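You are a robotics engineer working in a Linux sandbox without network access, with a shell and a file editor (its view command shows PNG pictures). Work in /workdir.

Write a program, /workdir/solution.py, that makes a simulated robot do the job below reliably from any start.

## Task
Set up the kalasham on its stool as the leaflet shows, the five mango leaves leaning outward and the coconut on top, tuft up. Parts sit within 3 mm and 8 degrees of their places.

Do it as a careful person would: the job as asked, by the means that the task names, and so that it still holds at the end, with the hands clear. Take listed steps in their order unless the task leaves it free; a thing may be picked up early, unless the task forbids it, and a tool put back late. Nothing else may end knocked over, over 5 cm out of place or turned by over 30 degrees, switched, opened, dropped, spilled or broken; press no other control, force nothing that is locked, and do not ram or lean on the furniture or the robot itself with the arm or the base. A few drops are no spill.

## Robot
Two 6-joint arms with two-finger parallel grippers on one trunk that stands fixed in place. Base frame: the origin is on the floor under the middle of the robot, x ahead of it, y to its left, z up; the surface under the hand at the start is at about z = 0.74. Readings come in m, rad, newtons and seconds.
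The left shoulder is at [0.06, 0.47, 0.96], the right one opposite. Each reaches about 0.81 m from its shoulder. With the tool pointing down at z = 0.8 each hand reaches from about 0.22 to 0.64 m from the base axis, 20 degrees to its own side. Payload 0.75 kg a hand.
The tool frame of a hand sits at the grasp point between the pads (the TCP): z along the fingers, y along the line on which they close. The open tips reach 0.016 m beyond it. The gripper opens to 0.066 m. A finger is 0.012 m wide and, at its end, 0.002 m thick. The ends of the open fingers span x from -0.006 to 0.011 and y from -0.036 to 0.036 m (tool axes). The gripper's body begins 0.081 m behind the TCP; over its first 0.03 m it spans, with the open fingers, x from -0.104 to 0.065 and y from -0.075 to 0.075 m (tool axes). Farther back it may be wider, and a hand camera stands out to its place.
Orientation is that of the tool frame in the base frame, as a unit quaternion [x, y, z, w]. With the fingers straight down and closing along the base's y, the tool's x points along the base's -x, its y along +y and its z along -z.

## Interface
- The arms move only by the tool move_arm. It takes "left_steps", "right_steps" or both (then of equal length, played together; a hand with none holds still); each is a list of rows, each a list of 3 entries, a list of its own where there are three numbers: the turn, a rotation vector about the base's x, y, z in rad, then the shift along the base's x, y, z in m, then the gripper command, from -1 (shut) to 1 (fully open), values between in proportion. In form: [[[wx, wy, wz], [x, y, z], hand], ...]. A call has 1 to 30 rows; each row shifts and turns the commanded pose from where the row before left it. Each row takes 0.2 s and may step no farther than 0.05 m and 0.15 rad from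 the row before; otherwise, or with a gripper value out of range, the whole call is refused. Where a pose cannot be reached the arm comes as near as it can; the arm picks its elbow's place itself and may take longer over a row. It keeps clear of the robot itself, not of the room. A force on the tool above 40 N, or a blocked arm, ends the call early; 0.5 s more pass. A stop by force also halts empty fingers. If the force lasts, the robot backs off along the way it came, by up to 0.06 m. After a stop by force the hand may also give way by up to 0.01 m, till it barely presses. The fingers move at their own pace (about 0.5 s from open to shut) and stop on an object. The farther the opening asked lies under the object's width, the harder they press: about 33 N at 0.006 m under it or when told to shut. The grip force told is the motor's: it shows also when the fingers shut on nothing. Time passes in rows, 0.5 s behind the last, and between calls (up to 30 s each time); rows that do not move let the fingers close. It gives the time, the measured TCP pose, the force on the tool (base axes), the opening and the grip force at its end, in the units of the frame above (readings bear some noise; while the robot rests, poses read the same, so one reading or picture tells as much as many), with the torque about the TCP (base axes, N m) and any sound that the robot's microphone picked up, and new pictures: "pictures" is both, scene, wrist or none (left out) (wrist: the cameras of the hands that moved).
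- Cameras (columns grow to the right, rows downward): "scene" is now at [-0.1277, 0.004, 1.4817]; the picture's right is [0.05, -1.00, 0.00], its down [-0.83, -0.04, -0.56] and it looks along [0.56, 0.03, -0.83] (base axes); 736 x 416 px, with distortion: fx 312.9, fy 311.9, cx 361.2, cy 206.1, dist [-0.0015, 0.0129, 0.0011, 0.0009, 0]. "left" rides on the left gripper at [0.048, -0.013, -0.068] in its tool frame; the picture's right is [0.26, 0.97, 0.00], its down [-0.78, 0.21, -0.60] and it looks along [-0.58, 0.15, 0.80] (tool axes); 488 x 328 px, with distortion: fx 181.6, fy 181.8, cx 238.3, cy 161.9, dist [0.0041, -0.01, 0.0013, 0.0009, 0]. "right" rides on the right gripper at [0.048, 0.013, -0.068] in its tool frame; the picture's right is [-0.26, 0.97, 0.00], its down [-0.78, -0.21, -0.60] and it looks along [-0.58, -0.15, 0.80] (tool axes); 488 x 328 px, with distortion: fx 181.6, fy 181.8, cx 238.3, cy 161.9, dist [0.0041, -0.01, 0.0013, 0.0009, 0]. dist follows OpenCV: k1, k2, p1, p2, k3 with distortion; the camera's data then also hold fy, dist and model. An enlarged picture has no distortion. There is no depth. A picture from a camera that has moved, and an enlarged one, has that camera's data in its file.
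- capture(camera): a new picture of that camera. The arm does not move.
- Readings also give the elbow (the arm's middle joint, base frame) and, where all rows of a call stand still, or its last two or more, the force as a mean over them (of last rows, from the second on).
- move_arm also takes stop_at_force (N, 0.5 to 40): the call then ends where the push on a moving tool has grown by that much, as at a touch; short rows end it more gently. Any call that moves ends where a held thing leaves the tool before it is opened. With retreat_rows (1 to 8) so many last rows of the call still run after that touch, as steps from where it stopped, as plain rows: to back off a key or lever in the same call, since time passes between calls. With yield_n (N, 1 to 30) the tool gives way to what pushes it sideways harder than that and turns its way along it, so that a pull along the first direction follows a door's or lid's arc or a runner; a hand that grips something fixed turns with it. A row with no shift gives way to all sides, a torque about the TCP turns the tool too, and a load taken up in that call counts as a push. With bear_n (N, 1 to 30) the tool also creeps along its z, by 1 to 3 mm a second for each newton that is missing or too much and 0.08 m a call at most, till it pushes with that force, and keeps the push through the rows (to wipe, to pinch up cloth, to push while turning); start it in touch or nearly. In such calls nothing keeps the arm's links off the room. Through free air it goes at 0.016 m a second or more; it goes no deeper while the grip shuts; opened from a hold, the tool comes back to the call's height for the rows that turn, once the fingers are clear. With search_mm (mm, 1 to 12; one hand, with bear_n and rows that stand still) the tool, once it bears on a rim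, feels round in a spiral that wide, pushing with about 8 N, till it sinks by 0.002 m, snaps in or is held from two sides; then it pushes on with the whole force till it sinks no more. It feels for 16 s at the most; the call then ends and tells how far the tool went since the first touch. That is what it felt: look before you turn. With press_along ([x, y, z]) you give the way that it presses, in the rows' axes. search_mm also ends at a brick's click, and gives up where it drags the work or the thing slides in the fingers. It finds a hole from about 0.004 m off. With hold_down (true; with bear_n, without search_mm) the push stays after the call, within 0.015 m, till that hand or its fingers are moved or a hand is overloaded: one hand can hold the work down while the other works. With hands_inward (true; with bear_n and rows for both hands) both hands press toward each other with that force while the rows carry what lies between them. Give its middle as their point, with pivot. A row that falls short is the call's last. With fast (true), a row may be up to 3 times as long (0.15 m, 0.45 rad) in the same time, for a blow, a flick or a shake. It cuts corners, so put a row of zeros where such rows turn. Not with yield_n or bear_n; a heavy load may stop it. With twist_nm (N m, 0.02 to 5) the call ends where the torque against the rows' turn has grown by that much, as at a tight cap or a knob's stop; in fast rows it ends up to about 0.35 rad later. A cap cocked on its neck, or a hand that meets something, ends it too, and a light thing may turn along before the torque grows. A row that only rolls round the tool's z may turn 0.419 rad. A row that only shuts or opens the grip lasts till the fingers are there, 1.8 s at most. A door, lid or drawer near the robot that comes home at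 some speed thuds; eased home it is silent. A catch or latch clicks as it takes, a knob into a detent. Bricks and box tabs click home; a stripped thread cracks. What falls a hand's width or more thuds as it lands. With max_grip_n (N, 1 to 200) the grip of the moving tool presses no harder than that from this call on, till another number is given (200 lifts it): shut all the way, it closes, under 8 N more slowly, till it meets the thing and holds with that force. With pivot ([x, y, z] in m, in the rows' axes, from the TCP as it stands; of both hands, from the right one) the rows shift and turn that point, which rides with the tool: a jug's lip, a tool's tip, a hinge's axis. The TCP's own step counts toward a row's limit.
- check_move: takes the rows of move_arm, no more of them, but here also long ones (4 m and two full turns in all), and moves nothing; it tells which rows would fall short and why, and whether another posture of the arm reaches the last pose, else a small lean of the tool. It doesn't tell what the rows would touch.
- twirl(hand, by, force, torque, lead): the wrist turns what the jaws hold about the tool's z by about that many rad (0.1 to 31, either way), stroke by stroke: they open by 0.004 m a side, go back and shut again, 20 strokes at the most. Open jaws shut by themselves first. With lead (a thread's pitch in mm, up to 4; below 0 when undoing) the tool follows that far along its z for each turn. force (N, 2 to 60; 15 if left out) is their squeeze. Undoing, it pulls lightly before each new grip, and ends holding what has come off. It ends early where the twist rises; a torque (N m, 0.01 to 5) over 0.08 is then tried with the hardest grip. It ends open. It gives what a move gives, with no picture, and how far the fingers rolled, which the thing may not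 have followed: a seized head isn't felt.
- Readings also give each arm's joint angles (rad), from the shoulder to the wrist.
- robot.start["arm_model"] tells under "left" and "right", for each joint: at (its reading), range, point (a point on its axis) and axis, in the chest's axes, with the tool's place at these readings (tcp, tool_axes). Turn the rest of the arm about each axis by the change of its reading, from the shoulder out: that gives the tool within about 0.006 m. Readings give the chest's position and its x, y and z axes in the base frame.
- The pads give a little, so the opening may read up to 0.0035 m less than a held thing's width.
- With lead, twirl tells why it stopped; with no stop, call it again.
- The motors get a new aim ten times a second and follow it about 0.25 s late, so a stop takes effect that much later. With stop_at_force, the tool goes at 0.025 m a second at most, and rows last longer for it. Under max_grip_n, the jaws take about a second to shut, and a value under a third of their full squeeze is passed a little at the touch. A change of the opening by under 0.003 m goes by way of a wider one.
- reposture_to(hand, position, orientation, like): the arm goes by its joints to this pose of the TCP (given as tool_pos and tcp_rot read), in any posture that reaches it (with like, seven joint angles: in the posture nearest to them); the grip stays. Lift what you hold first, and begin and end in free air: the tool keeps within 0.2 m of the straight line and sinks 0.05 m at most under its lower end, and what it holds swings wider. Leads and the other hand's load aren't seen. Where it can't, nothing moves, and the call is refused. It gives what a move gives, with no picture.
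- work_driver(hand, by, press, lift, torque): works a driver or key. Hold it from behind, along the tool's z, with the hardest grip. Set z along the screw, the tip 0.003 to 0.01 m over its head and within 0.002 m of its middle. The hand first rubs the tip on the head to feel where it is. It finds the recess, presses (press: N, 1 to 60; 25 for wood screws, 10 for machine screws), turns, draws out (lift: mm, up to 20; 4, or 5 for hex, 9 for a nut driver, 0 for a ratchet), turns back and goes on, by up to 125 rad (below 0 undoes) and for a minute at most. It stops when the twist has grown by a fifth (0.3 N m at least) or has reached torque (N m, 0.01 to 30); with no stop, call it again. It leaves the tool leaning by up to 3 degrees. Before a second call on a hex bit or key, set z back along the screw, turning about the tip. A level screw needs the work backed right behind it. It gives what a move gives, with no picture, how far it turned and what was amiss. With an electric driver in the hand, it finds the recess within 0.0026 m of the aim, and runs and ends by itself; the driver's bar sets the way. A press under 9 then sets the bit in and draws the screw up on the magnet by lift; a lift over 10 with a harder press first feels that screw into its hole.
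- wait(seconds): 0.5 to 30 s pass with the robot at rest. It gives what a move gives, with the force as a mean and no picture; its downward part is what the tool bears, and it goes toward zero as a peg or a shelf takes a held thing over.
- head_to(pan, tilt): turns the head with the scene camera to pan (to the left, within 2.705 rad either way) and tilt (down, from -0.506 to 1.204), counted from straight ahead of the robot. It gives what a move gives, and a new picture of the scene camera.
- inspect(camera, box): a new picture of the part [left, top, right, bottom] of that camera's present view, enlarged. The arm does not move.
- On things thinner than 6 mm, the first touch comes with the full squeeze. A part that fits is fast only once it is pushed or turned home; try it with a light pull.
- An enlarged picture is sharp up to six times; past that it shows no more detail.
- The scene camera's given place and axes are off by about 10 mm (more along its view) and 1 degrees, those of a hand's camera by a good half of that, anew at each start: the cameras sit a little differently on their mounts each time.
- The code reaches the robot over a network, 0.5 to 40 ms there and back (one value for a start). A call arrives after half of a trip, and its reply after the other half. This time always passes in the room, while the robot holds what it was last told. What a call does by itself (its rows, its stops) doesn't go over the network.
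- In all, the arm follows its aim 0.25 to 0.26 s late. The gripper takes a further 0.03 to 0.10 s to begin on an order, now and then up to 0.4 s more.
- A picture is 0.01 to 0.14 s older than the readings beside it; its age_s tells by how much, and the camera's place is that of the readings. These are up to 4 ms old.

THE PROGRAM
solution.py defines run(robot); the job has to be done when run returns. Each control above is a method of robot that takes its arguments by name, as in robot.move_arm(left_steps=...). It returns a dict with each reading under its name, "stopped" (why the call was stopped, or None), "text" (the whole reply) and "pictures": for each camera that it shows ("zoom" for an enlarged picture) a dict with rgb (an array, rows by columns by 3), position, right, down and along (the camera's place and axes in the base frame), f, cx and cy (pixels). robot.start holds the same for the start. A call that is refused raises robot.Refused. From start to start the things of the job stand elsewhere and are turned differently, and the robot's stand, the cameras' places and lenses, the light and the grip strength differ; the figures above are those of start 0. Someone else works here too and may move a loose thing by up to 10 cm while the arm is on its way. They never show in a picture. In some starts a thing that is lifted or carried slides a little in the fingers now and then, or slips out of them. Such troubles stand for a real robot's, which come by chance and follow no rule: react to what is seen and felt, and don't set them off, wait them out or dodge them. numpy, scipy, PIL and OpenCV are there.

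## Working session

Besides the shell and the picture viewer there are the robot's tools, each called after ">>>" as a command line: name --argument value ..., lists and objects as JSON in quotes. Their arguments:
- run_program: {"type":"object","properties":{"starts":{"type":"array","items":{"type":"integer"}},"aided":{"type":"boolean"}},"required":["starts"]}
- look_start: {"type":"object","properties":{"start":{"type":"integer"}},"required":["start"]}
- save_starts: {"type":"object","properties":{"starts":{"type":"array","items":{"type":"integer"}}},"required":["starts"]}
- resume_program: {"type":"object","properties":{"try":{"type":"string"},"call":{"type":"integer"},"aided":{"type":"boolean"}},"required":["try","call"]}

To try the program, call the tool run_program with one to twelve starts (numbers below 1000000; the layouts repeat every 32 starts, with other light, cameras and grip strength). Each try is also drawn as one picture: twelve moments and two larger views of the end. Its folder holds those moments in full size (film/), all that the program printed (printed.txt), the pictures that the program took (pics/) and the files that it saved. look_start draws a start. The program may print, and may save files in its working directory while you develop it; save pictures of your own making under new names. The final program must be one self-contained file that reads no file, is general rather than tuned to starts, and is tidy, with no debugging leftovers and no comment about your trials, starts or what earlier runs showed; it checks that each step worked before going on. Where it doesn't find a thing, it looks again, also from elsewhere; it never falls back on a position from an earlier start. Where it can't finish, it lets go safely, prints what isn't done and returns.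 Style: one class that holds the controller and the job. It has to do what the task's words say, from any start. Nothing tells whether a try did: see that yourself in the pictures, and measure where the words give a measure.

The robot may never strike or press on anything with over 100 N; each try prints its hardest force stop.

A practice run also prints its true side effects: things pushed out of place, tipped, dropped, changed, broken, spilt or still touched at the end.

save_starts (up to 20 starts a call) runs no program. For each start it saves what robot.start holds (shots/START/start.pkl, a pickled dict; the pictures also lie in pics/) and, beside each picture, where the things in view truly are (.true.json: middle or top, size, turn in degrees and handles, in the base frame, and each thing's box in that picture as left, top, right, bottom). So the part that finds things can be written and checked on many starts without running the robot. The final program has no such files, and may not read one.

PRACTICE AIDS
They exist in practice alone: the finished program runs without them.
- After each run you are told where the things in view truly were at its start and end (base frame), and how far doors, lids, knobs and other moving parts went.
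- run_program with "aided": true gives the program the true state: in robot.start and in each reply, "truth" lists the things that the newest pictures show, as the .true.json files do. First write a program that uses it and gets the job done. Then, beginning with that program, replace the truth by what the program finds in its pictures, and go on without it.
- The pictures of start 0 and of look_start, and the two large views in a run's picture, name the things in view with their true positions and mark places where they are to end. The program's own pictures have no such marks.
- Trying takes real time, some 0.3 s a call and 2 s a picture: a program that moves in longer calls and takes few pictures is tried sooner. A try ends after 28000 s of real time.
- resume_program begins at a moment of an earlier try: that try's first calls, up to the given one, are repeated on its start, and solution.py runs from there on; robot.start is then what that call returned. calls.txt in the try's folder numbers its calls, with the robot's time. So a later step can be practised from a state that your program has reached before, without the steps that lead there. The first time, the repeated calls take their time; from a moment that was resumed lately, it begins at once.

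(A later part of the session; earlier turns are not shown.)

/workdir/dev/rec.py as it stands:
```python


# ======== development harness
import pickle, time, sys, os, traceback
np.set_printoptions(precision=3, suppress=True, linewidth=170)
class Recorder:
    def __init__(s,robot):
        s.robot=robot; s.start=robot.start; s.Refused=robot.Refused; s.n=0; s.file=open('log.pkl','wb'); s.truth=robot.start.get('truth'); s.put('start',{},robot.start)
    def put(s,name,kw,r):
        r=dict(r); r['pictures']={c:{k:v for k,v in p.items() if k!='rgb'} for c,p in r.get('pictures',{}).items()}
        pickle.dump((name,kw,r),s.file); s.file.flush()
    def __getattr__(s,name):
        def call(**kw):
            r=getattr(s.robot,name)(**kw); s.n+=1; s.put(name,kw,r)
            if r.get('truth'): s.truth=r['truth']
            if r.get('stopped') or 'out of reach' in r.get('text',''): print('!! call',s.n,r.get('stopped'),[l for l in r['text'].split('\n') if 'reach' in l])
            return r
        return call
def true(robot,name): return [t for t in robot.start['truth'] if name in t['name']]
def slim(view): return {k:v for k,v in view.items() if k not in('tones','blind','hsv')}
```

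```bash
cd /workdir; ls; ls src dev; wc -l src/*; cat dev/build.sh
```

```text
dev
pics
runs
shots
solution.py
src
start0
dev:
a4.py
base.py
build.sh
c1.pkl
c1.py
c2.py
c3.py
c4.pkl
c4.py
c5.py
c6.py
c7.py
cal.pkl
cal0.py
cal1.py
cal2.py
cal3.py
cal4.py
cal5.py
dots.py
e1.py
e2.py
e3.py
e4.py
e5.py
f1.py
f2.py
f3.py
fake.py
g1.py
g2.py
g3.py
g4.py
g5.py
g6.py
geo.pkl
geo0.py
grip.pkl
mont.py
rec.py
s1.py
s2.py
s3.py
surv.pkl
tools.py

src:
a_math.py
b_arm.py
c_solids.py
d_vision.py
e_dots.py
f_find.py
g_grasps.py
m_core.py
n_route.py
o_calib.py
  114 src/a_math.py
   61 src/b_arm.py
  324 src/c_solids.py
  228 src/d_vision.py
  111 src/e_dots.py
  219 src/f_find.py
   88 src/g_grasps.py
  113 src/m_core.py
   82 src/n_route.py
   54 src/o_calib.py
 1394 total
#!/bin/sh
# usage: dev/build.sh [experiment]   (no argument: the final program)
cd /workdir
if [ -n "$1" ]; then cat src/[a-y]_*.py dev/rec.py dev/$1.py > solution.py; else cat src/[a-z]_*.py > solution.py; fi
python3 -c "compile(open('solution.py').read(),'solution.py','exec')"
```

```bash
cd /workdir; cat src/a_math.py src/b_arm.py src/c_solids.py
```

```text
"""Sets up the kalasham on its stool: pot ring, pot, marigold ring, leaf collar, five leaves, coconut."""
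from functools import cache

import cv2
import numpy as np
from scipy.interpolate import CubicSpline, PchipInterpolator
from scipy.ndimage import distance_transform_edt, gaussian_filter1d, maximum_filter1d
from scipy.optimize import least_squares
from scipy.spatial import ConvexHull, cKDTree
from scipy.spatial.transform import Rotation

MM = 0.001
DEG = np.pi / 180
EX, EY, UP = np.eye(3)


# ---------------------------------------------------------------- frames

def unit(v):
    v = np.asarray(v, float)
    return v / np.maximum(np.linalg.norm(v, axis=-1, keepdims=True), 1e-12)


def length(v):
    return np.linalg.norm(v, axis=-1)


def rot(v):
    return cv2.Rodrigues(np.asarray(v, float))[0]


def spin(axis, a):
    """Rotations about a coordinate axis."""
    i, j = (axis + 1) % 3, (axis + 2) % 3
    R = np.zeros(np.shape(a) + (3, 3))
    R[..., axis, axis] = 1
    R[..., i, i] = R[..., j, j] = np.cos(a)
    R[..., j, i], R[..., i, j] = np.sin(a), -np.sin(a)
    return R


def rotvec(R):
    return Rotation.from_matrix(R).as_rotvec()


def angle(a, b):
    return np.arccos(np.clip((unit(a) * unit(b)).sum(-1), -1, 1))


def wrap(a, period=2 * np.pi):
    return (a + period / 2) % period - period / 2


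def heading(a):
    return np.stack([np.cos(a), np.sin(a), 0 * a], -1)


def bearing(v):
    return np.arctan2(v[..., 1], v[..., 0])


def swing(a, b):
    """The shortest rotation that takes direction a to direction b."""
    return rot(unit(np.cross(a, b)) * angle(a, b))


def axes(z, y):
    """A rotation with the given z axis, its y axis as near to y as can be."""
    z = unit(z)
    x = unit(np.cross(y, z))
    return np.stack(np.broadcast_arrays(x, np.cross(z, x), z), -1)


def frame(R=np.eye(3), p=(0, 0, 0)):
    T = np.zeros(np.broadcast_shapes(np.shape(R)[:-2], np.shape(p)[:-1]) + (4, 4))
    T[..., :3, :3], T[..., :3, 3], T[..., 3, 3] = R, p, 1
    return T


def inverse(T):
    R = np.swapaxes(T[..., :3, :3], -1, -2)
    return frame(R, -(R @ T[..., :3, 3:])[..., 0])


def carry(T, P):
    """Points of a frame in its parent; several frames give several sets of points."""
    P = np.asarray(P, float)
    origin = T[..., :3, 3] if P.ndim == 1 else T[..., None, :3, 3]
    return P @ np.swapaxes(T[..., :3, :3], -1, -2) + origin


def into(T, P):
    return carry(inverse(T), P)


def shifted(T, d):
    return frame(T[..., :3, :3], T[..., :3, 3] + d)


def turned(T, w, about):
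    R = rot(w)
    return frame(R @ T[:3, :3], about + R @ (T[:3, 3] - about))


def combinations(*choices):
    """Every combination of the choices, as one flat array for each."""
    return [column.ravel() for column in np.meshgrid(*choices, indexing='ij')]


def gap(A, B):
    """Distance and angle between two frames."""
    return length(A[:3, 3] - B[:3, 3]), length(rotvec(A[:3, :3] @ B[:3, :3].T))


# ---------------------------------------------------------------- arms
# Postures are six motor angles: waist, shoulder, elbow, forearm roll, wrist pitch, wrist roll. An arm is
# a dict of its dimensions; its "errors" say how the real one differs from the one that the readings assume.

HANDS = ('left', 'right')
SIDE = {'left': 1.0, 'right': -1.0}
OTHER = {'left': 'right', 'right': 'left'}
LOWEST = np.array([-2.0, -1.2, 0.42, -2.95, 0.22, -2.95])
HIGHEST = np.array([2.0, 1.17, 2.85, 2.95, 2.1, 2.95])
WRIST_TO_TCP = 0.1997
FLANGE = np.array([[0, 0, 1.0], [0, 1, 0], [-1, 0, 0]])
# Expected size of the errors: joint zeros, shoulder place, link lengths, camera shift, camera turn.
ERROR_SPREAD = np.r_[[0.015] * 3, [0.05] * 3, [4 * MM] * 3, [2 * MM] * 3, [6 * MM] * 3, [0.01] * 3]


def make_arm(hand, mount, errors=np.zeros(len(ERROR_SPREAD))):
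    return dict(zero=errors[:6], shoulder=np.array([0.06, 0.47 * SIDE[hand], 0.96]) + errors[6:9],
                links=np.array([0.06, 0.3, 0.3]) + errors[9:12],
                mount=frame(rot(errors[15:18]) @ mount[:3, :3], mount[:3, 3] + errors[12:15]))


def linkage(arm, q):
    """Tool frames and elbow places for postures."""
    q = np.asarray(q, float) + arm['zero']
    ahead, upper, fore = arm['links']
    waist = spin(2, q[..., 0])
    elbow = arm['shoulder'] + waist @ spin(1, q[..., 1]) @ np.array([ahead, 0, upper])
    forearm = waist @ spin(1, q[..., 1] + q[..., 2] - np.pi / 2)
    hand = forearm @ spin(0, q[..., 3]) @ spin(1, q[..., 4]) @ spin(0, q[..., 5])
    return frame(hand @ FLANGE, elbow + forearm[..., 0] * fore + hand[..., 0] * WRIST_TO_TCP), elbow


def postures(arm, T, flip=1.0):
    """Postures for tool frames, elbow up; a frame out of reach gives a straight elbow."""
    ahead, upper, fore = arm['links']
    long, bend = np.hypot(ahead, upper), np.arctan2(ahead, upper)
    wrist = T[..., :3, 3] - T[..., :3, 2] * WRIST_TO_TCP - arm['shoulder']
    waist = np.arctan2(wrist[..., 1], wrist[..., 0])
    fold = np.arccos(np.clip((length(wrist) ** 2 - long ** 2 - fore ** 2) / (2 * long * fore), -1, 1))
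    shoulder = (np.arctan2(length(wrist[..., :2]), wrist[..., 2]) - bend
                - np.arctan2(fore * np.sin(fold), long + fore * np.cos(fold)))
    M = spin(1, np.pi / 2 - shoulder - fold - bend) @ spin(2, -waist) @ T[..., :3, :3] @ FLANGE.T
    return np.stack([waist, shoulder, fold + bend, np.arctan2(flip * M[..., 1, 0], -flip * M[..., 2, 0]),
                     flip * np.arccos(np.clip(M[..., 0, 0], -1, 1)),
                     np.arctan2(flip * M[..., 0, 1], flip * M[..., 0, 2])], -1) - arm['zero']


def slack(q):
    """How far postures stay inside the working range of the joints (below 0: outside)."""
    return np.minimum(q - LOWEST, HIGHEST - q).min(-1)


def rest_posture(hand):
    return np.array([-0.1 * SIDE[hand], -0.3, 1.6, 0, 1.6, 0])


def travel(a, b):
    """A measure of the way between postures, about in metres."""
    return length((a - b) * [0.5, 0.5, 0.35, 0.12, 0.2, 0.08])


# ---------------------------------------------------------------- solids
# A solid is a dict: "distance" (signed, from points in its frame), "edges" (what an eye at a given
# place sees of it: points, tangents and kinds), "skin" (points on it), "middle" and "reach".

PLAIN, GREEN, VEIN = 0, 1, 2
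TABLE, FELT = 0.74, 0.749
WIDEST = 0.066
WORK_AREA = np.array([(x, y, z) for x in (0.19, 0.88) for y in (-0.58, 0.58) for z in (TABLE, 0.88)])


def box_distance(P, middle, half):
    d = np.abs(P - middle) - half
    return length(np.maximum(d, 0)) + np.minimum(d.max(-1), 0)


def box_skin(middle, half, pitch):
    grid = np.meshgrid(*[np.linspace(-h, h, int(2 * h / pitch) + 2) for h in half], indexing='ij')
    P = np.stack(grid, -1).reshape(-1, 3)
    return P[(np.abs(P) > np.array(half) - 1e-9).any(1)] + middle


def resample(line, count):
    line = np.asarray(line, float)
    s = np.r_[0, np.cumsum(length(np.diff(line, axis=0)))]
    return np.column_stack([np.interp(np.linspace(0, s[-1], count), s, c) for c in line.T])


def stroke(line, count, kind=PLAIN):
    """Edge samples along a polyline, without its very ends."""
    P = resample(line, count + 1)
    return (P[1:] + P[:-1]) / 2, unit(P[1:] - P[:-1]), np.full(count, kind)


def circle(radius, z, count=48, middle=(0, 0, 0)):
    a = np.arange(count) * 2 * np.pi / count
    return radius * heading(a) + z * UP + middle, heading(a + np.pi / 2), np.full(count, PLAIN)


def joined(strokes):
    return tuple(np.concatenate(part) for part in zip(*strokes))


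def solid(distance, edges, skin):
    middle = (skin.min(0) + skin.max(0)) / 2
    sparse = skin[np.unique(np.rint(skin / (9 * MM)) @ [1e6, 1e3, 1], return_index=True)[1]]
    return dict(distance=distance, edges=edges, skin=skin, sparse=sparse, middle=middle, reach=length(skin - middle).max(),
                corners=box_skin(middle, skin.max(0) - middle, 9.0))


def lathe(outline, creases, flanks):
    """A turned solid from its closed (r, z) outline, its sharp circles and its smooth outer flanks."""
    outline = np.array(outline, float)
    cell, low = 0.25 * MM, outline[:, 1].min() - 20 * MM
    size = ((outline.max(0) + 20 * MM - [0, low]) / cell).astype(int)
    mask = np.zeros(size[::-1], np.uint8)
    cv2.fillPoly(mask, [np.round((outline - [0, low]) / cell * 16).astype(np.int32)], 1, shift=4)
    table = (distance_transform_edt(1 - mask) - distance_transform_edt(mask) + mask) * cell

    def distance(P):
        at = np.stack([np.hypot(P[..., 0], P[..., 1]), P[..., 2] - low], -1) / cell
        inside = np.clip(at, 0, size - 1)
        i = np.rint(inside).astype(int)
        return table[i[..., 1], i[..., 0]] + length(at - inside) * cell * 0.7

    fixed = [circle(r, z) for r, z in creases]
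    sides = [stroke(np.array(line, float), count)[:2] for line, count in flanks]

    def edges(eye):
        found = list(fixed)
        for P, T in sides:
            (r, z), (tr, tz) = P.T, T.T
            c = (r - tr * (z - eye[2]) / np.where(np.abs(tz) < 1e-6, 1e-6, tz)) / max(np.hypot(*eye[:2]), 1e-6)
            for sign in (-1, 1):
                out = heading(bearing(eye) + sign * np.arccos(np.clip(c, -1, 1)))
                points = r[:, None] * out + z[:, None] * UP
                normal = tz[:, None] * out - tr[:, None] * UP
                keep = np.abs(c) < 0.985
                found.append((points[keep], unit(np.cross(normal, points - eye))[keep], np.full(keep.sum(), PLAIN)))
        return joined(found)

    ring = resample(np.vstack([outline, outline[:1]]), int(length(np.diff(outline, axis=0)).sum() / (5 * MM)) + 2)
    skin = np.vstack([circle(r, z, int(r * 2 * np.pi / (5 * MM)) + 1)[0] for r, z in ring])
    return solid(distance, edges, skin)


def smooth(points, count=40):
    """A rounded curve through a few (r, z) points."""
    points = np.array(points, float)
    s = np.r_[0, np.cumsum(length(np.diff(points, axis=0)))]
    return CubicSpline(s, points)(np.linspace(0, s[-1], count))


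def rectangle(half_x, half_y, z, counts, x=0.0):
    corners = np.array([[-1, -1], [1, -1], [1, 1], [-1, 1], [-1, -1]]) * [half_x, half_y] + [x, 0]
    return [stroke([[*a, z], [*b, z]], counts[i % 2]) for i, (a, b) in enumerate(zip(corners, corners[1:]))]


def make_collar(flange=52.5, under=16.0, deck=19.0, cup=(29.7, 26.4, 24.0), bore=(20.1, 14.0), spigot=22.6,
                at=44.45, half=(4.5, 7.2), top=33.0):
    outline = [(bore[0], 0), (spigot, 0), (spigot, under), (flange, under), (flange, deck), (cup[0], deck),
               (cup[0], cup[2]), (cup[1], cup[2]), bore]
    body = lathe(np.array(outline) * MM,
                 np.array([(flange, under), (flange, deck), (cup[0], cup[2]), (cup[1], cup[2]), (bore[0], 0),
                           (spigot, 0)]) * MM, [])
    turns = [rot(UP * k * 72 * DEG) for k in range(5)]
    middle, size = np.array([at, 0, (deck + top) / 2]) * MM, np.array([*half, (top - deck) / 2]) * MM
    lines = rectangle(*half, top, (4, 6), at)
    lines += [stroke([(at + i * half[0], j * half[1], deck + 1), (at + i * half[0], j * half[1], top - 1)], 5)
              for i in (-1, 1) for j in (-1, 1)]
    P, T, kind = joined(lines)
    sockets = [(P @ R.T * MM, T @ R.T, kind) for R in turns]

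    def distance(P):
        a = wrap(np.arctan2(P[..., 1], P[..., 0]), 72 * DEG)
        r = np.hypot(P[..., 0], P[..., 1])
        folded = np.stack([r * np.cos(a), r * np.sin(a), P[..., 2]], -1)
        return np.minimum(body['distance'](P), box_distance(folded, middle, size))

    skin = np.vstack([body['skin']] + [box_skin(middle, size, 5 * MM) @ R.T for R in turns])
    return solid(distance, lambda eye: joined([body['edges'](eye)] + sockets), skin)


def make_leaf(stem=(1.45, 4.1, 24.8), span=92.8, lean=(29.5, 44.7, 57.6), fold=(0.11, 0.45), vein=0.8,
              widths=(5.5, 9.45, 12.2, 15.75, 17.3, 16.1, 12.9, 7.9, 1.0)):
    """The stem stands on the origin along z; the blade leans toward x, its rims folded up a little."""
    s = np.linspace(0, 1, 161)
    tilt = np.polyval(np.polyfit([0, 0.5, 1], lean, 2), s) * DEG
    along = np.column_stack([np.sin(tilt), 0 * s, np.cos(tilt)])
    outward = np.cross(EY, along)
    spine = (stem[2] * UP + np.vstack([[0, 0, 0], np.cumsum(along[1:] + along[:-1], 0) * span / 320])) * MM
    half = PchipInterpolator([0, 0.06, 0.125, 0.25, 0.4, 0.55, 0.7, 0.85, 1], widths)(s) * MM
    size = np.array([stem[0], stem[1], stem[2] / 2]) * MM
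    grid = np.stack(np.meshgrid(*[np.arange(-40, 130) * MM] * 2, indexing='ij'), -1)
    nearest = cKDTree(spine[:, ::2]).query(grid)[1]

    def surface(i, y):
        return spine[i] + y[:, None] * EY - fold[0] * np.abs(y)[:, None] * outward[i]

    def distance(P):
        cell = np.clip(P[..., ::2] / MM + 40.5, 0, 169).astype(int)
        i = nearest[cell[..., 0], cell[..., 1]]
        d, y = P - spine[i], np.abs(P[..., 1])
        beside = np.maximum(y - half[i], np.abs((d * along[i]).sum(-1)) - 1.2 * MM)
        above = np.abs((d * outward[i]).sum(-1) + fold[0] * np.minimum(y, half[i])) - 0.9 * MM
        blade = np.hypot(np.maximum(above, 0), np.maximum(beside, 0)) + np.minimum(np.maximum(above, beside), 0)
        return np.minimum(blade, box_distance(P, size[2] * UP, size))

    def edges(eye):
        found = []
        i = np.arange(0, 161, 5)
        for side in (1, -1):
            rim = surface(i, side * half[i])
            normal = outward[i] + side * fold[0] * EY
            facing = np.sign(((rim - eye) * normal).sum(1))
            flank = np.sign((rim - eye) @ EY * side)
            P, T, kind = stroke(rim + (facing * flank)[:, None] * normal * fold[1] * MM, 30, GREEN)
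            found.append((P, T * (side * np.interp(np.linspace(0, 160, 30), i, facing))[:, None], kind))
        P, T, kind = stroke(spine[8:140] - vein * MM * outward[8:140], 16, VEIN)
        seen = (unit(eye - P) * np.cross(T, EY)).sum(1) > 0.25
        found.append((P[seen], T[seen], kind[seen]))
        near = np.sign(eye[:2] + 1e-9)
        for corner in (near * [1, -1], near * [-1, 1]):
            found.append(stroke([[*(corner * size[:2]), 3 * MM], [*(corner * size[:2]), 2 * size[2] - MM]], 14))
        foot = near[0] * np.sign(eye[2] + 1e-9) * size[0] * 0.5
        found.append(stroke([[foot, -size[1] * 0.7, 0], [foot, size[1] * 0.7, 0]], 4))
        return joined(found)

    rows = [(i, y) for i in range(0, 161, 5) for y in np.linspace(-half[i], half[i], int(half[i] / (1.5 * MM)) + 2)]
    blade = surface(*[np.array(column) for column in zip(*rows)])
    stalk = box_skin(size[2] * UP, size, 4 * MM)
    return dict(solid(distance, edges, np.vstack([blade, stalk])), spine=spine, along=along, half=half, blade=blade,
                stalk=stalk)


def make_ring(outer=35.0, inner=30.0, half=11.0, bevel=1.2):
    """The origin is in its middle."""
    outline = [(inner, -half), (outer - bevel, -half), (outer, bevel - half), (outer, half - bevel), (outer - bevel, half),
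               (inner, half)]
    creases = [(inner, -half), (inner, half), (outer, bevel - half), (outer, half - bevel)]
    return lathe(np.array(outline) * MM, np.array(creases) * MM, [(np.array([(outer, 2 - half), (outer, half - 2)]) * MM, 6)])


def make_pot(foot=(26.0, 4.0), belly=(32.2, 39.8, 47.7, 49.9, 45.8, 36.9, 30.1), neck=(27.5, 27.5), lip=34.2,
             mouth=(31.05, 24.5, 91.7), top=99.0):
    side = smooth(np.column_stack([belly + neck, (5, 14, 28, 43, 58, 69, 75, 81, 89)]))
    outline = np.vstack([[(0, 0), (foot[0], 0), foot], side, [(lip, top), (mouth[0], top), mouth[1:], (mouth[1], 78),
                                                               (44, 50), (40, 22), (24, 5), (0, 5)]])
    return lathe(outline * MM, np.array([(lip, top), (mouth[0], top), mouth[1:]]) * MM, [(side * MM, 44)])


def make_marigold(radius=43.8, tube=8.0):
    """The origin is in its middle."""
    a = np.linspace(-np.pi, np.pi, 61)
    shape = lathe(np.column_stack([radius + tube * np.cos(a), tube * np.sin(a)]) * MM, [], [])

    def edges(eye):
        P, T, kind = circle(radius * MM, 0, 60)
        out = unit(np.cross(T, P - eye)) * tube * MM
        return joined([(P + out, T, kind), (P - out, T, kind)])

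    return dict(shape, edges=edges)


def make_coconut(body=(12.4, 24.4, 35.1, 40.9, 40.8, 35.3, 27.6, 17.6), tuft=(14.6, 14.0, 14.2, 13.4), top=136.0):
    side = smooth(np.column_stack([body + tuft, (0, 8, 21, 38, 53, 68, 81, 93, 103, 113, 123, top - 3)]), 60)
    outline = np.vstack([[(0, 0)], side, [(tuft[-1] - 4, top), (0, top)]])
    return lathe(outline * MM, np.array([(tuft[-1] - 4, top)]) * MM, [(side * MM, 60)])


def make_block(half, middle=(0, 0, 0), pitch=6 * MM):
    half, middle = np.array(half) * MM, np.array(middle) * MM
    lines = []
    for axis in range(3):
        for signs in ([1, 1], [1, -1], [-1, 1], [-1, -1]):
            ends = [middle + half * np.insert(signs, axis, end) for end in (-1, 1)]
            lines.append(stroke(ends, int(min(2 * half[axis] / pitch, 60)) + 1))
    lines = joined(lines)
    return solid(lambda P: box_distance(P, middle, half), lambda eye: lines, box_skin(middle, half, pitch))


def make_stool(side=144.0, slab=19.5, recess=35.6, depth=6.0):
    """The origin is in the middle of its top."""
    top = make_block((side / 2, side / 2, slab / 2), (0, 0, -slab / 2))
    whole = make_block((side / 2, side / 2, 15), (0, 0, -15))
    lines = joined([top['edges'](None), circle(recess * MM, 0), circle(recess * MM, -depth * MM)])

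    def distance(P):
        hollow = np.minimum(recess * MM - length(P[..., :2]), P[..., 2] + depth * MM)
        return np.maximum(whole['distance'](P), hollow)

    return solid(distance, lambda eye: lines, whole['skin'])


# The gripper's parts in the tool's frame, in mm. A finger's y counts from its pad.
FINGER = np.array([(x, y, z) for xs, ys, z in (((-3, 9), (0, 2), 16), ((-29, 35), (2, 25), -52), ((-30, 33), (2, 27), -81))
                   for x in xs for y in ys]) * MM
FINGER_FACES = np.unique(ConvexHull(FINGER).equations.round(6), axis=0)
HOUSING = np.array([((0, 0, -94), (24, 76, 13)), ((48, 0, -78), (17, 23, 13)), ((-65, 0, -124), (39, 24, 24)),
                    ((0, 0, -163), (34, 32, 58))]) * MM


def finger_distance(P, opening):
    P = np.stack([P[..., 0], np.abs(P[..., 1]) - opening / 2, P[..., 2]], -1)
    return (P @ FINGER_FACES[:, :3].T + FINGER_FACES[:, 3]).max(-1)


@cache
def finger_skin():
    """Points on a finger, close together at its tip."""
    rows = []
    for z in 16 * MM - 97 * MM * np.linspace(0, 1, 17) ** 1.7:
        corners = np.column_stack([np.interp(-z, -FINGER[::4, 2], FINGER[k::4, axis]) for k in (0, 1, 3, 2, 0)
                                   for axis in range(3)]).reshape(5, 3)
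        rows += [np.linspace(a, b, int(length(b - a) / (5 * MM - z / 10)) + 1, endpoint=False)
                 for a, b in zip(corners, corners[1:])]
    return np.vstack(rows)


def make_fingers(opening):
    skin = finger_skin() + EY * opening / 2
    return dict(solid(lambda P: finger_distance(P, opening), None, np.vstack([skin, skin * [1, -1, 1]])), halo=2 * MM)


@cache
def make_housing():
    return dict(solid(lambda P: np.min([box_distance(P, *box) for box in HOUSING], 0), None,
                      np.vstack([box_skin(*box, 15 * MM) for box in HOUSING])), halo=5 * MM)


@cache
def gripper_probes(opening):
    """Points on the gripper, and how much room each should have."""
    fingers, housing = make_fingers(opening)['skin'], make_housing()['skin']
    return np.vstack([fingers, housing]), np.r_[np.interp(-fingers[:, 2], [-16 * MM, 0, 70 * MM], [0, MM, 7 * MM]),
                                                np.full(len(housing), 10 * MM)]


def make_limb(a, b, radius=36 * MM):
    def distance(P):
        share = np.clip((P - a) @ (b - a) / length(b - a) ** 2, 0, 1)
        return length(P - a - share[..., None] * (b - a)) - radius

    corners = box_skin(0, np.full(3, radius), 1)
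    return dict(solid(distance, None, np.vstack([a + corners, b + corners])), halo=5 * MM)


def make_shapes():
    return dict(
        ring=make_ring(), pot=make_pot(), marigold=make_marigold(), collar=make_collar(), leaf=make_leaf(),
        coconut=make_coconut(), stool=make_stool(),
        table=make_block((500, 620, 50), (275, 0, -59), 0.5), wall=make_block((1000, 50, 900), (0, -652, 0), 0.5),
        board=make_block((160, 390, 4.5), (0, 0, -4.5), 12 * MM), rack=make_block((15, 122, 8.5), (20, -260, 8.5)),
        stand=make_ring(34.0, 26.0, 9.0), leaflet=dict(make_block((3, 210, 149), (3, 0, 149), 12 * MM), page=True),
        trunk=make_block((150, 600, 440), (0, 0, 440), 0.5))


def room(P, things, cap=30 * MM):
    """Distance from each point to the nearest of the things (solid, frame); farther than cap counts as cap."""
    flat = P.reshape(-1, 3)
    out = np.full(len(flat), cap)
    for shape, T in things:
        corners = carry(T, shape['corners'])
        low, high = corners.min(0) - cap, corners.max(0) + cap
        near = np.flatnonzero(flat[:, 2] < high[2])
        near = near[((flat[near] > low) & (flat[near] < high)).all(1)]
        if len(near):
            out[near] = np.minimum(out[near], shape['distance'](into(T, flat[near])))
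    return out.reshape(P.shape[:-1])


def lowered(shape, T, way, things, start=25 * MM):
    """The frame moved along a downward way, from a little above, until the solid rests on one of the things."""
    P = carry(T, shape['skin'])
    P = P[P[:, 2] < P[:, 2].min() + 25 * MM]
    way = way / max(-way[2], 0.3)
    steps = np.arange(-start, 2 * start, 3 * MM)
    gaps = room(P[::len(P) // 200 + 1] + steps[:, None, None] * way, things, 6 * MM).min(1)
    free = np.flatnonzero((gaps[:-1] > 0) & (gaps[1:] <= 0))
    if not len(free):
        return T
    i = free[np.abs(steps[free]).argmin()]
    return shifted(T, (steps[i] + 3 * MM * gaps[i] / (gaps[i] - gaps[i + 1])) * way)
```

```bash
cd /workdir; cat src/d_vision.py src/e_dots.py
```

```text
# ---------------------------------------------------------------- pictures
# A view is a dict: "rgb", "T" (the camera's frame: right, down, along), "f", "c" and "blind" (solids
# with their frames that may hide things).

def camera_frame(picture):
    u, _, v = np.linalg.svd(np.column_stack([picture['right'], picture['down'], picture['along']]))
    return frame(u @ v, picture['position'])


def lens_view(picture, T):
    return dict(rgb=picture['rgb'], T=T, f=picture['f'], c=np.array([picture['cx'], picture['cy']]))


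def mosaic(views):
    """One view from several that were taken from the same place, their exposures matched where they overlap."""
    f, c = views[0]['f'], np.max([view['c'] for view in views], 0)
    size = tuple(np.max([c - view['c'] + view['rgb'].shape[1::-1] for view in views], 0).astype(int))
    whole, filled = np.zeros((size[1], size[0], 3), np.float32), np.zeros(size[::-1], bool)
    for view in views:
        k = f / view['f']
        place = np.column_stack([k * np.eye(2), c - k * view['c']])
        tile = cv2.warpAffine(view['rgb'], place, size, flags=cv2.INTER_CUBIC, borderMode=cv2.BORDER_REPLICATE)
        covers = cv2.warpAffine(np.ones(view['rgb'].shape[:2], np.float32), place, size) > 0.99
        both = covers & filled
        gain = whole[both].sum(0) / (tile[both].sum(0) + 1) if both.sum() > 500 else 1.0
        whole[covers & ~filled] = tile[covers & ~filled] * gain
        filled |= covers
    whole *= 150 / np.percentile(whole[::4, ::4, 1], 80)
    return dict(views[0], rgb=np.clip(whole, 0, 255).astype(np.uint8), c=c)


def project(view, P):
    Q = into(view['T'], P)
    return Q[..., :2] / np.maximum(Q[..., 2:], 1e-4) * view['f'] + view['c']


def rays(view, uv):
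    d = (np.asarray(uv, float) - view['c']) / view['f']
    return unit(np.concatenate([d, np.ones_like(d[..., :1])], -1) @ view['T'][:3, :3].T)


def on_plane(view, uv, z):
    d, eye = rays(view, uv), view['T'][:3, 3]
    return eye + d * (z - eye[2]) / np.minimum(d[..., 2:], -1e-3)


def in_picture(view, uv, margin=2):
    height, width = view['rgb'].shape[:2]
    return (uv >= margin).all(-1) & (uv[..., 0] < width - 1 - margin) & (uv[..., 1] < height - 1 - margin)


def sample(image, uv):
    flat = uv.reshape(-1, uv.shape[-2], 2).astype(np.float32)
    out = cv2.remap(image, flat, None, cv2.INTER_LINEAR, borderMode=cv2.BORDER_REPLICATE)
    return out.reshape(uv.shape[:-1] + image.shape[2:])


def tones(view):
    """Greenness, yellowness and brightness, as logarithms, so that shade changes mainly the last."""
    if 'tones' not in view:
        r, g, b = cv2.split(np.log(cv2.GaussianBlur(view['rgb'].astype(np.float32), (0, 0), 0.7) + 12))
        view['tones'] = cv2.merge([1.3 * (g - r), 0.7 * ((g + r) / 2 - b), 0.75 * (0.3 * r + 0.6 * g + 0.1 * b)])
    return view['tones']


def hidden(shape, T, P, eye, margin, pitch):
    """Which of the points the solid hides from the eye."""
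    Q, e = into(T, P), into(T, eye)
    d, far = unit(e - Q), length(e - Q)
    nearest = ((shape['middle'] - Q) * d).sum(1)
    chord = (shape['reach'] + abs(margin)) ** 2 - length(Q + d * nearest[:, None] - shape['middle']) ** 2
    chord = np.sqrt(np.maximum(chord, 0))
    t, end = np.maximum(nearest - chord, 1.2 * MM), np.minimum(nearest + chord, far - 5 * MM)
    out, live = np.zeros(len(P), bool), np.flatnonzero(t < end)
    while len(live):
        room = shape['distance'](Q[live] + d[live] * t[live, None]) - margin
        out[live[room < 0]] = True
        t[live] += np.maximum(room * 0.9, pitch)
        live = live[(room >= 0) & (t[live] < end[live])]
    return out


def before(view, shape, T, things):
    """Those of the things that could hide some of a solid, even if it were a little elsewhere."""
    eye, middle = view['T'][:3, 3], carry(T, shape['middle'])
    line = np.linspace(eye, middle, 40)
    width = np.linspace(0, shape['reach'] + 15 * MM, 40) + length(middle - eye) / 80 + 5 * MM
    return [(other, at) for other, at in things if (other['distance'](into(at, line)) < width).any()]


def outline(view, shape, T, others=()):
    """The edge samples of a solid that show in a view: points, pixels, normals in the picture, kinds."""
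    eye = view['T'][:3, 3]
    P, D, kind = shape['edges'](into(T, eye))
    P, D = carry(T, P), D @ T[:3, :3].T
    uv = project(view, P)
    keep = in_picture(view, uv) & (length(np.cross(D, unit(P - eye))) > 0.2) & (into(view['T'], P)[:, 2] > 0.02)
    keep[keep] = ~hidden(shape, T, P[keep], eye, -0.3 * MM, 0.9 * MM)
    for other, at in list(view['blind']) + list(others):
        keep[keep] = ~hidden(other, at, P[keep], eye, other.get('halo', -0.3 * MM), 1.2 * MM)
    along = unit(project(view, P + D * 1e-4) - uv)
    return P[keep], uv[keep], np.column_stack([-along[:, 1], along[:, 0]])[keep], kind[keep]


def edge_strength(view, uv, normal, kind, span):
    """For each sample, how much like its edge the picture is at each pixel along its normal (0 to 1)."""
    steps = np.arange(-span - 2, span + 3)
    across = np.column_stack([normal[:, 1], -normal[:, 0]])
    line = uv[:, None] + steps[:, None] * normal[:, None]
    profile = sum(sample(tones(view), line + k * across[:, None]) for k in (-1.3, 0, 1.3)) / 3
    slope = (profile[:, 3:-1] - profile[:, 1:-3]) / 2
    strength = length(slope)
    green = kind == GREEN
    strength[green] = np.maximum(-slope[green][..., 0], 0) * 0.8 + 0.2 * strength[green]
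    light = profile[kind == VEIN][..., 2]
    strength[kind == VEIN] = np.maximum(light[:, 2:-2] - np.maximum(light[:, 4:], light[:, :-4]), 0)
    return strength / (strength + 0.035)


def nearest_edges(strength, width):
    """Offset and strength of the edge that each sample most likely belongs to."""
    span = strength.shape[1] // 2
    left, mid, right = strength[:, :-2], strength[:, 1:-1], strength[:, 2:]
    offset = np.arange(1 - span, span) + 0.5 * (left - right) / np.minimum(left - 2 * mid + right, -1e-6)
    worth = np.where((mid >= left) & (mid > right) & (mid > 0.27), mid * np.exp(-0.5 * (offset / width) ** 2), 0)
    rows, best = np.arange(len(mid)), worth.argmax(1)
    found = worth[rows, best] > 0
    return np.where(found, offset[rows, best], 0), np.where(found, mid[rows, best], 0)


def doubt(shift, turn):
    """The spread of a pose: standard deviations of its shift (m) and its turn (rad), per axis or for all."""
    return np.diag(np.r_[np.broadcast_to(shift, 3), np.broadcast_to(turn, 3)].astype(float))


def normal_motion(view, P, normal, about):
    """Pixels along each normal per unit of shift, and of turn about a point, of the sampled points."""
    Q = into(view['T'], P)
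    g = np.column_stack([normal, -(normal * Q[:, :2]).sum(1) / Q[:, 2]]) * (view['f'] / Q[:, 2:])
    g = g @ view['T'][:3, :3].T
    return np.hstack([g, np.cross(P - about, g)])


def fit(parts, views, search=True, seed=0):
    """Lays solids (shape, frame, doubt) over the edges in the views; a view's "doubt" lets its camera move.

    Gives for each part a dict: "T", "cov" (of its middle's shift and its turn), "match" (the share of its
    visible edge samples that lie on an edge), "count" and "per_view"; and the views as they were moved.
    """
    rng = np.random.default_rng(seed)
    views = [dict(view, tones=tones(view), blind=[thing for thing in view['blind'] if any(
        before(view, *part[:2], [thing]) for part in parts)]) for view in views]
    spreads = [part[2] for part in parts] + [view.get('doubt', doubt(0, 0)) for view in views]
    pivots = [carry(T, shape['middle']) for shape, T, _ in parts]
    pivots += [pivots[0]] * len(views)
    starts = [part[1] for part in parts] + [view['T'] for view in views]
    size = 6 * len(spreads)
    u = np.zeros(size)

    def linearise(scale, least):
        moves = [S @ x for S, x in zip(spreads, u.reshape(-1, 6))]
        now = [shifted(turned(T, m[3:], c), m[:3]) for T, m, c in zip(starts, moves, pivots)]
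        moved = [dict(view, T=T) for view, T in zip(views, now[len(parts):])]
        found = []
        for k, view in enumerate(moved, len(parts)):
            for i, (shape, _, _) in enumerate(parts):
                others = [(part[0], now[j]) for j, part in enumerate(parts) if j != i]
                P, uv, normal, kind = outline(view, shape, now[i], others)
                J = np.zeros((len(P), size))
                for b, sign in ((i, 1), (k, -1)):
                    J[:, 6 * b:6 * b + 6] = sign * normal_motion(view, P, normal, pivots[b] + moves[b][:3]) @ spreads[b]
                found.append((i, k - len(parts), view, uv, normal, kind, J))
        J = np.vstack([item[6] for item in found])
        if len(J) < 12:
            return now, moved, J, None, None
        span = int(np.clip(3 * scale * np.percentile(length(J), 80), least, 70))
        table = np.vstack([edge_strength(*item[2:6], span) for item in found if len(item[3])])
        return now, moved, J, table, np.vstack([np.tile(item[:2], (len(item[3]), 1)) for item in found])

    for scale in (1.0, 0.45, 0.15) if search else ():
        _, _, J, table, _ = linearise(scale, 5)
        if table is None:
            break
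        span = table.shape[1] // 2
        table = np.maximum(table - gaussian_filter1d(table, 5, axis=1), 0) + 0.25 * table
        mean, root, rows = np.zeros(size), np.eye(size) * scale, np.arange(len(J)) * table.shape[1]
        for _ in range(7):
            tries = mean + rng.standard_normal((500, size)) @ root.T
            tries[0] = mean
            blur = np.clip(np.median(length(J @ root)) / 4, 0.5, 5)
            soft = gaussian_filter1d(maximum_filter1d(table, int(blur) * 2 + 1, axis=1), blur, axis=1).ravel()
            at = np.clip(np.rint((tries @ J.T).astype(np.float32)) + span, 0, 2 * span).astype(int)
            worth = soft[at + rows].mean(1) - 0.002 * ((u + tries) ** 2).sum(1)
            best = tries[np.argsort(-worth)[:40]]
            new = np.average(best, 0, weights=np.linspace(1, 0.1, 40) ** 2)
            spread = (best - new).T @ (best - new) / 40
            root = np.linalg.cholesky(0.8 * spread + 0.2 * root @ root.T + 1e-8 * np.eye(size))
            mean = new
        u = u + mean
    normal_matrix = np.eye(size)
    for width in (3.0, 2.0, 1.3, 1.0):
        _, _, J, table, _ = linearise(0, int(2.5 * width) + 2)
        if table is None:
            break
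        offset, strength = nearest_edges(table, width)
        step = np.zeros(size)
        for _ in range(4):
            w = strength / (1 + ((offset - J @ step) / (0.6 * width)) ** 2) ** 2 * 0.5
            normal_matrix = (J.T * w) @ J + np.eye(size)
            step = np.linalg.solve(normal_matrix, (J.T * w) @ offset - u)
        u = u + step
    now, moved, J, table, owner = linearise(0, 4)
    cov = np.linalg.inv(normal_matrix)
    if table is None:
        good, owner = np.zeros(0), np.zeros((0, 2))
    else:
        offset, strength = nearest_edges(table, 1.0)
        good = (strength > 0) * np.exp(-0.5 * (offset / 0.9) ** 2)
    results = []
    for i in range(len(parts)):
        mine, b = owner[:, 0] == i, slice(6 * i, 6 * i + 6)
        shares = [good[mine & (owner[:, 1] == k)] for k in range(len(views))]
        results.append(dict(T=now[i], cov=spreads[i] @ cov[b, b] @ spreads[i].T, count=int(mine.sum()),
                            match=good[mine].sum() / max(mine.sum(), 1), strain=length(u[b]),
                            per_view=[(x.sum() / max(len(x), 1), len(x)) for x in shares]))
    return results, moved


# ---------------------------------------------------------------- the stool's dots, and calibration on them

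STOOL_TOP = FELT + 30 * MM
DOT_CIRCLE = 50.5 * MM


def stool_dots(T):
    """The sixteen painted dots, for a frame in the middle of the stool's top."""
    return carry(T, DOT_CIRCLE * heading(np.arange(16) * np.pi / 8))


def yellow_dots(view, size):
    """Pixels of small yellow blobs on dark ground; size is about a dot's radius in pixels."""
    rgb = view['rgb'].astype(np.float32)
    light = cv2.GaussianBlur(rgb[..., 1], (0, 0), 0.7)
    count, labels, boxes, _ = cv2.connectedComponentsWithStats(
        (light > 1.06 * cv2.GaussianBlur(light, (0, 0), 1.1 * size) + 1).astype(np.uint8), connectivity=4)
    found = []
    for i in range(1, count):
        x, y, w, h, area = boxes[i]
        if not 0.3 * size ** 2 < area < 12 * size ** 2 or area < 0.45 * w * h or max(w, h) > 3.5 * min(w, h):
            continue
        mine = labels[y:y + h, x:x + w] == i
        r, g, b = rgb[y:y + h, x:x + w][mine].mean(0)
        if b < 0.68 * g and g > 0.5 * r:
            weights = light[y:y + h, x:x + w][mine]
            found.append(np.average(np.argwhere(mine)[:, ::-1] + [x, y], 0, weights - weights.min() + 2))
    return np.reshape(found, (-1, 2))


def dot_size(view, middle):
    return 2.8 * MM * view['f'] / length(view['T'][:3, 3] - middle)


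def guess_stool(view):
    """The stool's frame but for turns by whole dots, or None."""
    P = on_plane(view, yellow_dots(view, dot_size(view, WORK_AREA.mean(0))), STOOL_TOP)
    pairs = cKDTree(P).query_pairs(1.6 * DOT_CIRCLE, output_type='ndarray')
    if not len(pairs):
        return None
    a, b = P[np.vstack([pairs, pairs[:, ::-1]]).T]
    middles = (a + b) / 2 + np.cross(unit(b - a), UP) * np.sqrt(DOT_CIRCLE ** 2 - length(b - a)[:, None] ** 2 / 4)
    d = P - middles[:, None]
    votes = (np.exp(-((length(d) - DOT_CIRCLE) / (3 * MM)) ** 2 + 16j * bearing(d))).sum(1)
    best = np.abs(votes).argmax()
    return frame(spin(2, np.angle(votes[best]) / 16), middles[best]) if abs(votes[best]) > 5.5 else None


def match_dots(view, stool, leeway):
    """The numbers and pixels of the stool's dots in a view that may be off by so many metres, or None."""
    P = stool_dots(stool)
    size = dot_size(view, stool[:3, 3])
    seen, uv = yellow_dots(view, size), project(view, P)
    if len(seen) < 8:
        return None
    shifts = (seen[:, None] - uv).reshape(-1, 2)
    shifts = np.vstack([[0, 0], shifts[length(shifts) < leeway / (2.8 * MM) * size]])
    tree = cKDTree(seen)
    misses = np.minimum(tree.query(uv + shifts[:, None])[0], 2.5 * size).sum(1)
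    flat = np.column_stack([into(stool, P)[:, :2], np.ones(16)])
    for shift in shifts[np.argsort(misses)[:6]]:
        at = uv + shift
        for limit in (2.4 * size, 1.5 * size, 0.7 * size, 1.5):
            off, nearest = tree.query(at)
            good = off < limit
            H = cv2.findHomography(flat[good, :2], seen[nearest[good]])[0] if good.sum() >= 8 else None
            if H is None:
                break
            at = flat @ H[:2].T / (flat @ H[2:].T)
        else:
            if np.median(off[good]) < 0.5:
                return np.flatnonzero(good), seen[nearest[good]]
    return None


def calibrated(sightings, mounts, head, stool):
    """Arms, head camera and stool frame that best explain views of the dots, and the misfit of each view."""
    count = len(ERROR_SPREAD)
    spread = np.r_[ERROR_SPREAD, ERROR_SPREAD, [12 * MM] * 3, [1.2 * DEG] * 3, 0.1, 0.1, 0.3]
    own = dict(left=np.arange(count), right=count + np.arange(count), scene=2 * count + np.arange(6))

    def unpack(u):
        x = u * spread
        return ({hand: make_arm(hand, mounts[hand], x[own[hand]]) for hand in HANDS},
                frame(rot(x[-6:-3]) @ head[:3, :3], head[:3, 3] + x[-9:-6]),
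                frame(spin(2, x[-1]) @ stool[:3, :3], stool[:3, 3] + np.r_[x[-3:-1], 0]))

    def misfit(state, view, numbers, uv):
        arm = state[0].get(view['camera'])
        T = state[1] if arm is None else linkage(arm, view['q'])[0] @ arm['mount']
        return (project(dict(view, T=T), stool_dots(state[2])[numbers]) - uv).ravel()

    u = np.zeros(len(spread))
    for step in range(5):
        state, nudged = unpack(u), [unpack(u + 1e-3 * d) for d in np.eye(len(u))]
        normal_matrix, pull, misses = np.eye(len(u)), -u, []
        for sighting in sightings:
            camera, off = sighting[0]['camera'], misfit(state, *sighting)
            J = np.zeros((len(off), len(u)))
            for i in np.r_[own[camera], -3:0]:
                J[:, i] = (misfit(nudged[i], *sighting) - off) / 1e-3
            # Each view of a hand is also off by the play in its joints.
            play = J[:, own[camera][:6]] / ERROR_SPREAD[:6] * (0 if camera == 'scene' else 0.0015)
            W = np.linalg.inv(play @ play.T + 0.15 ** 2 * np.eye(len(off)))
            W /= max(off @ W @ off / 60, 1) if step > 2 else 1
            normal_matrix, pull = normal_matrix + J.T @ W @ J, pull - J.T @ W @ off
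            misses.append(length(off.reshape(-1, 2)).mean())
        u = u + np.linalg.solve(normal_matrix, pull)
    return (*unpack(u), np.array(misses))
```

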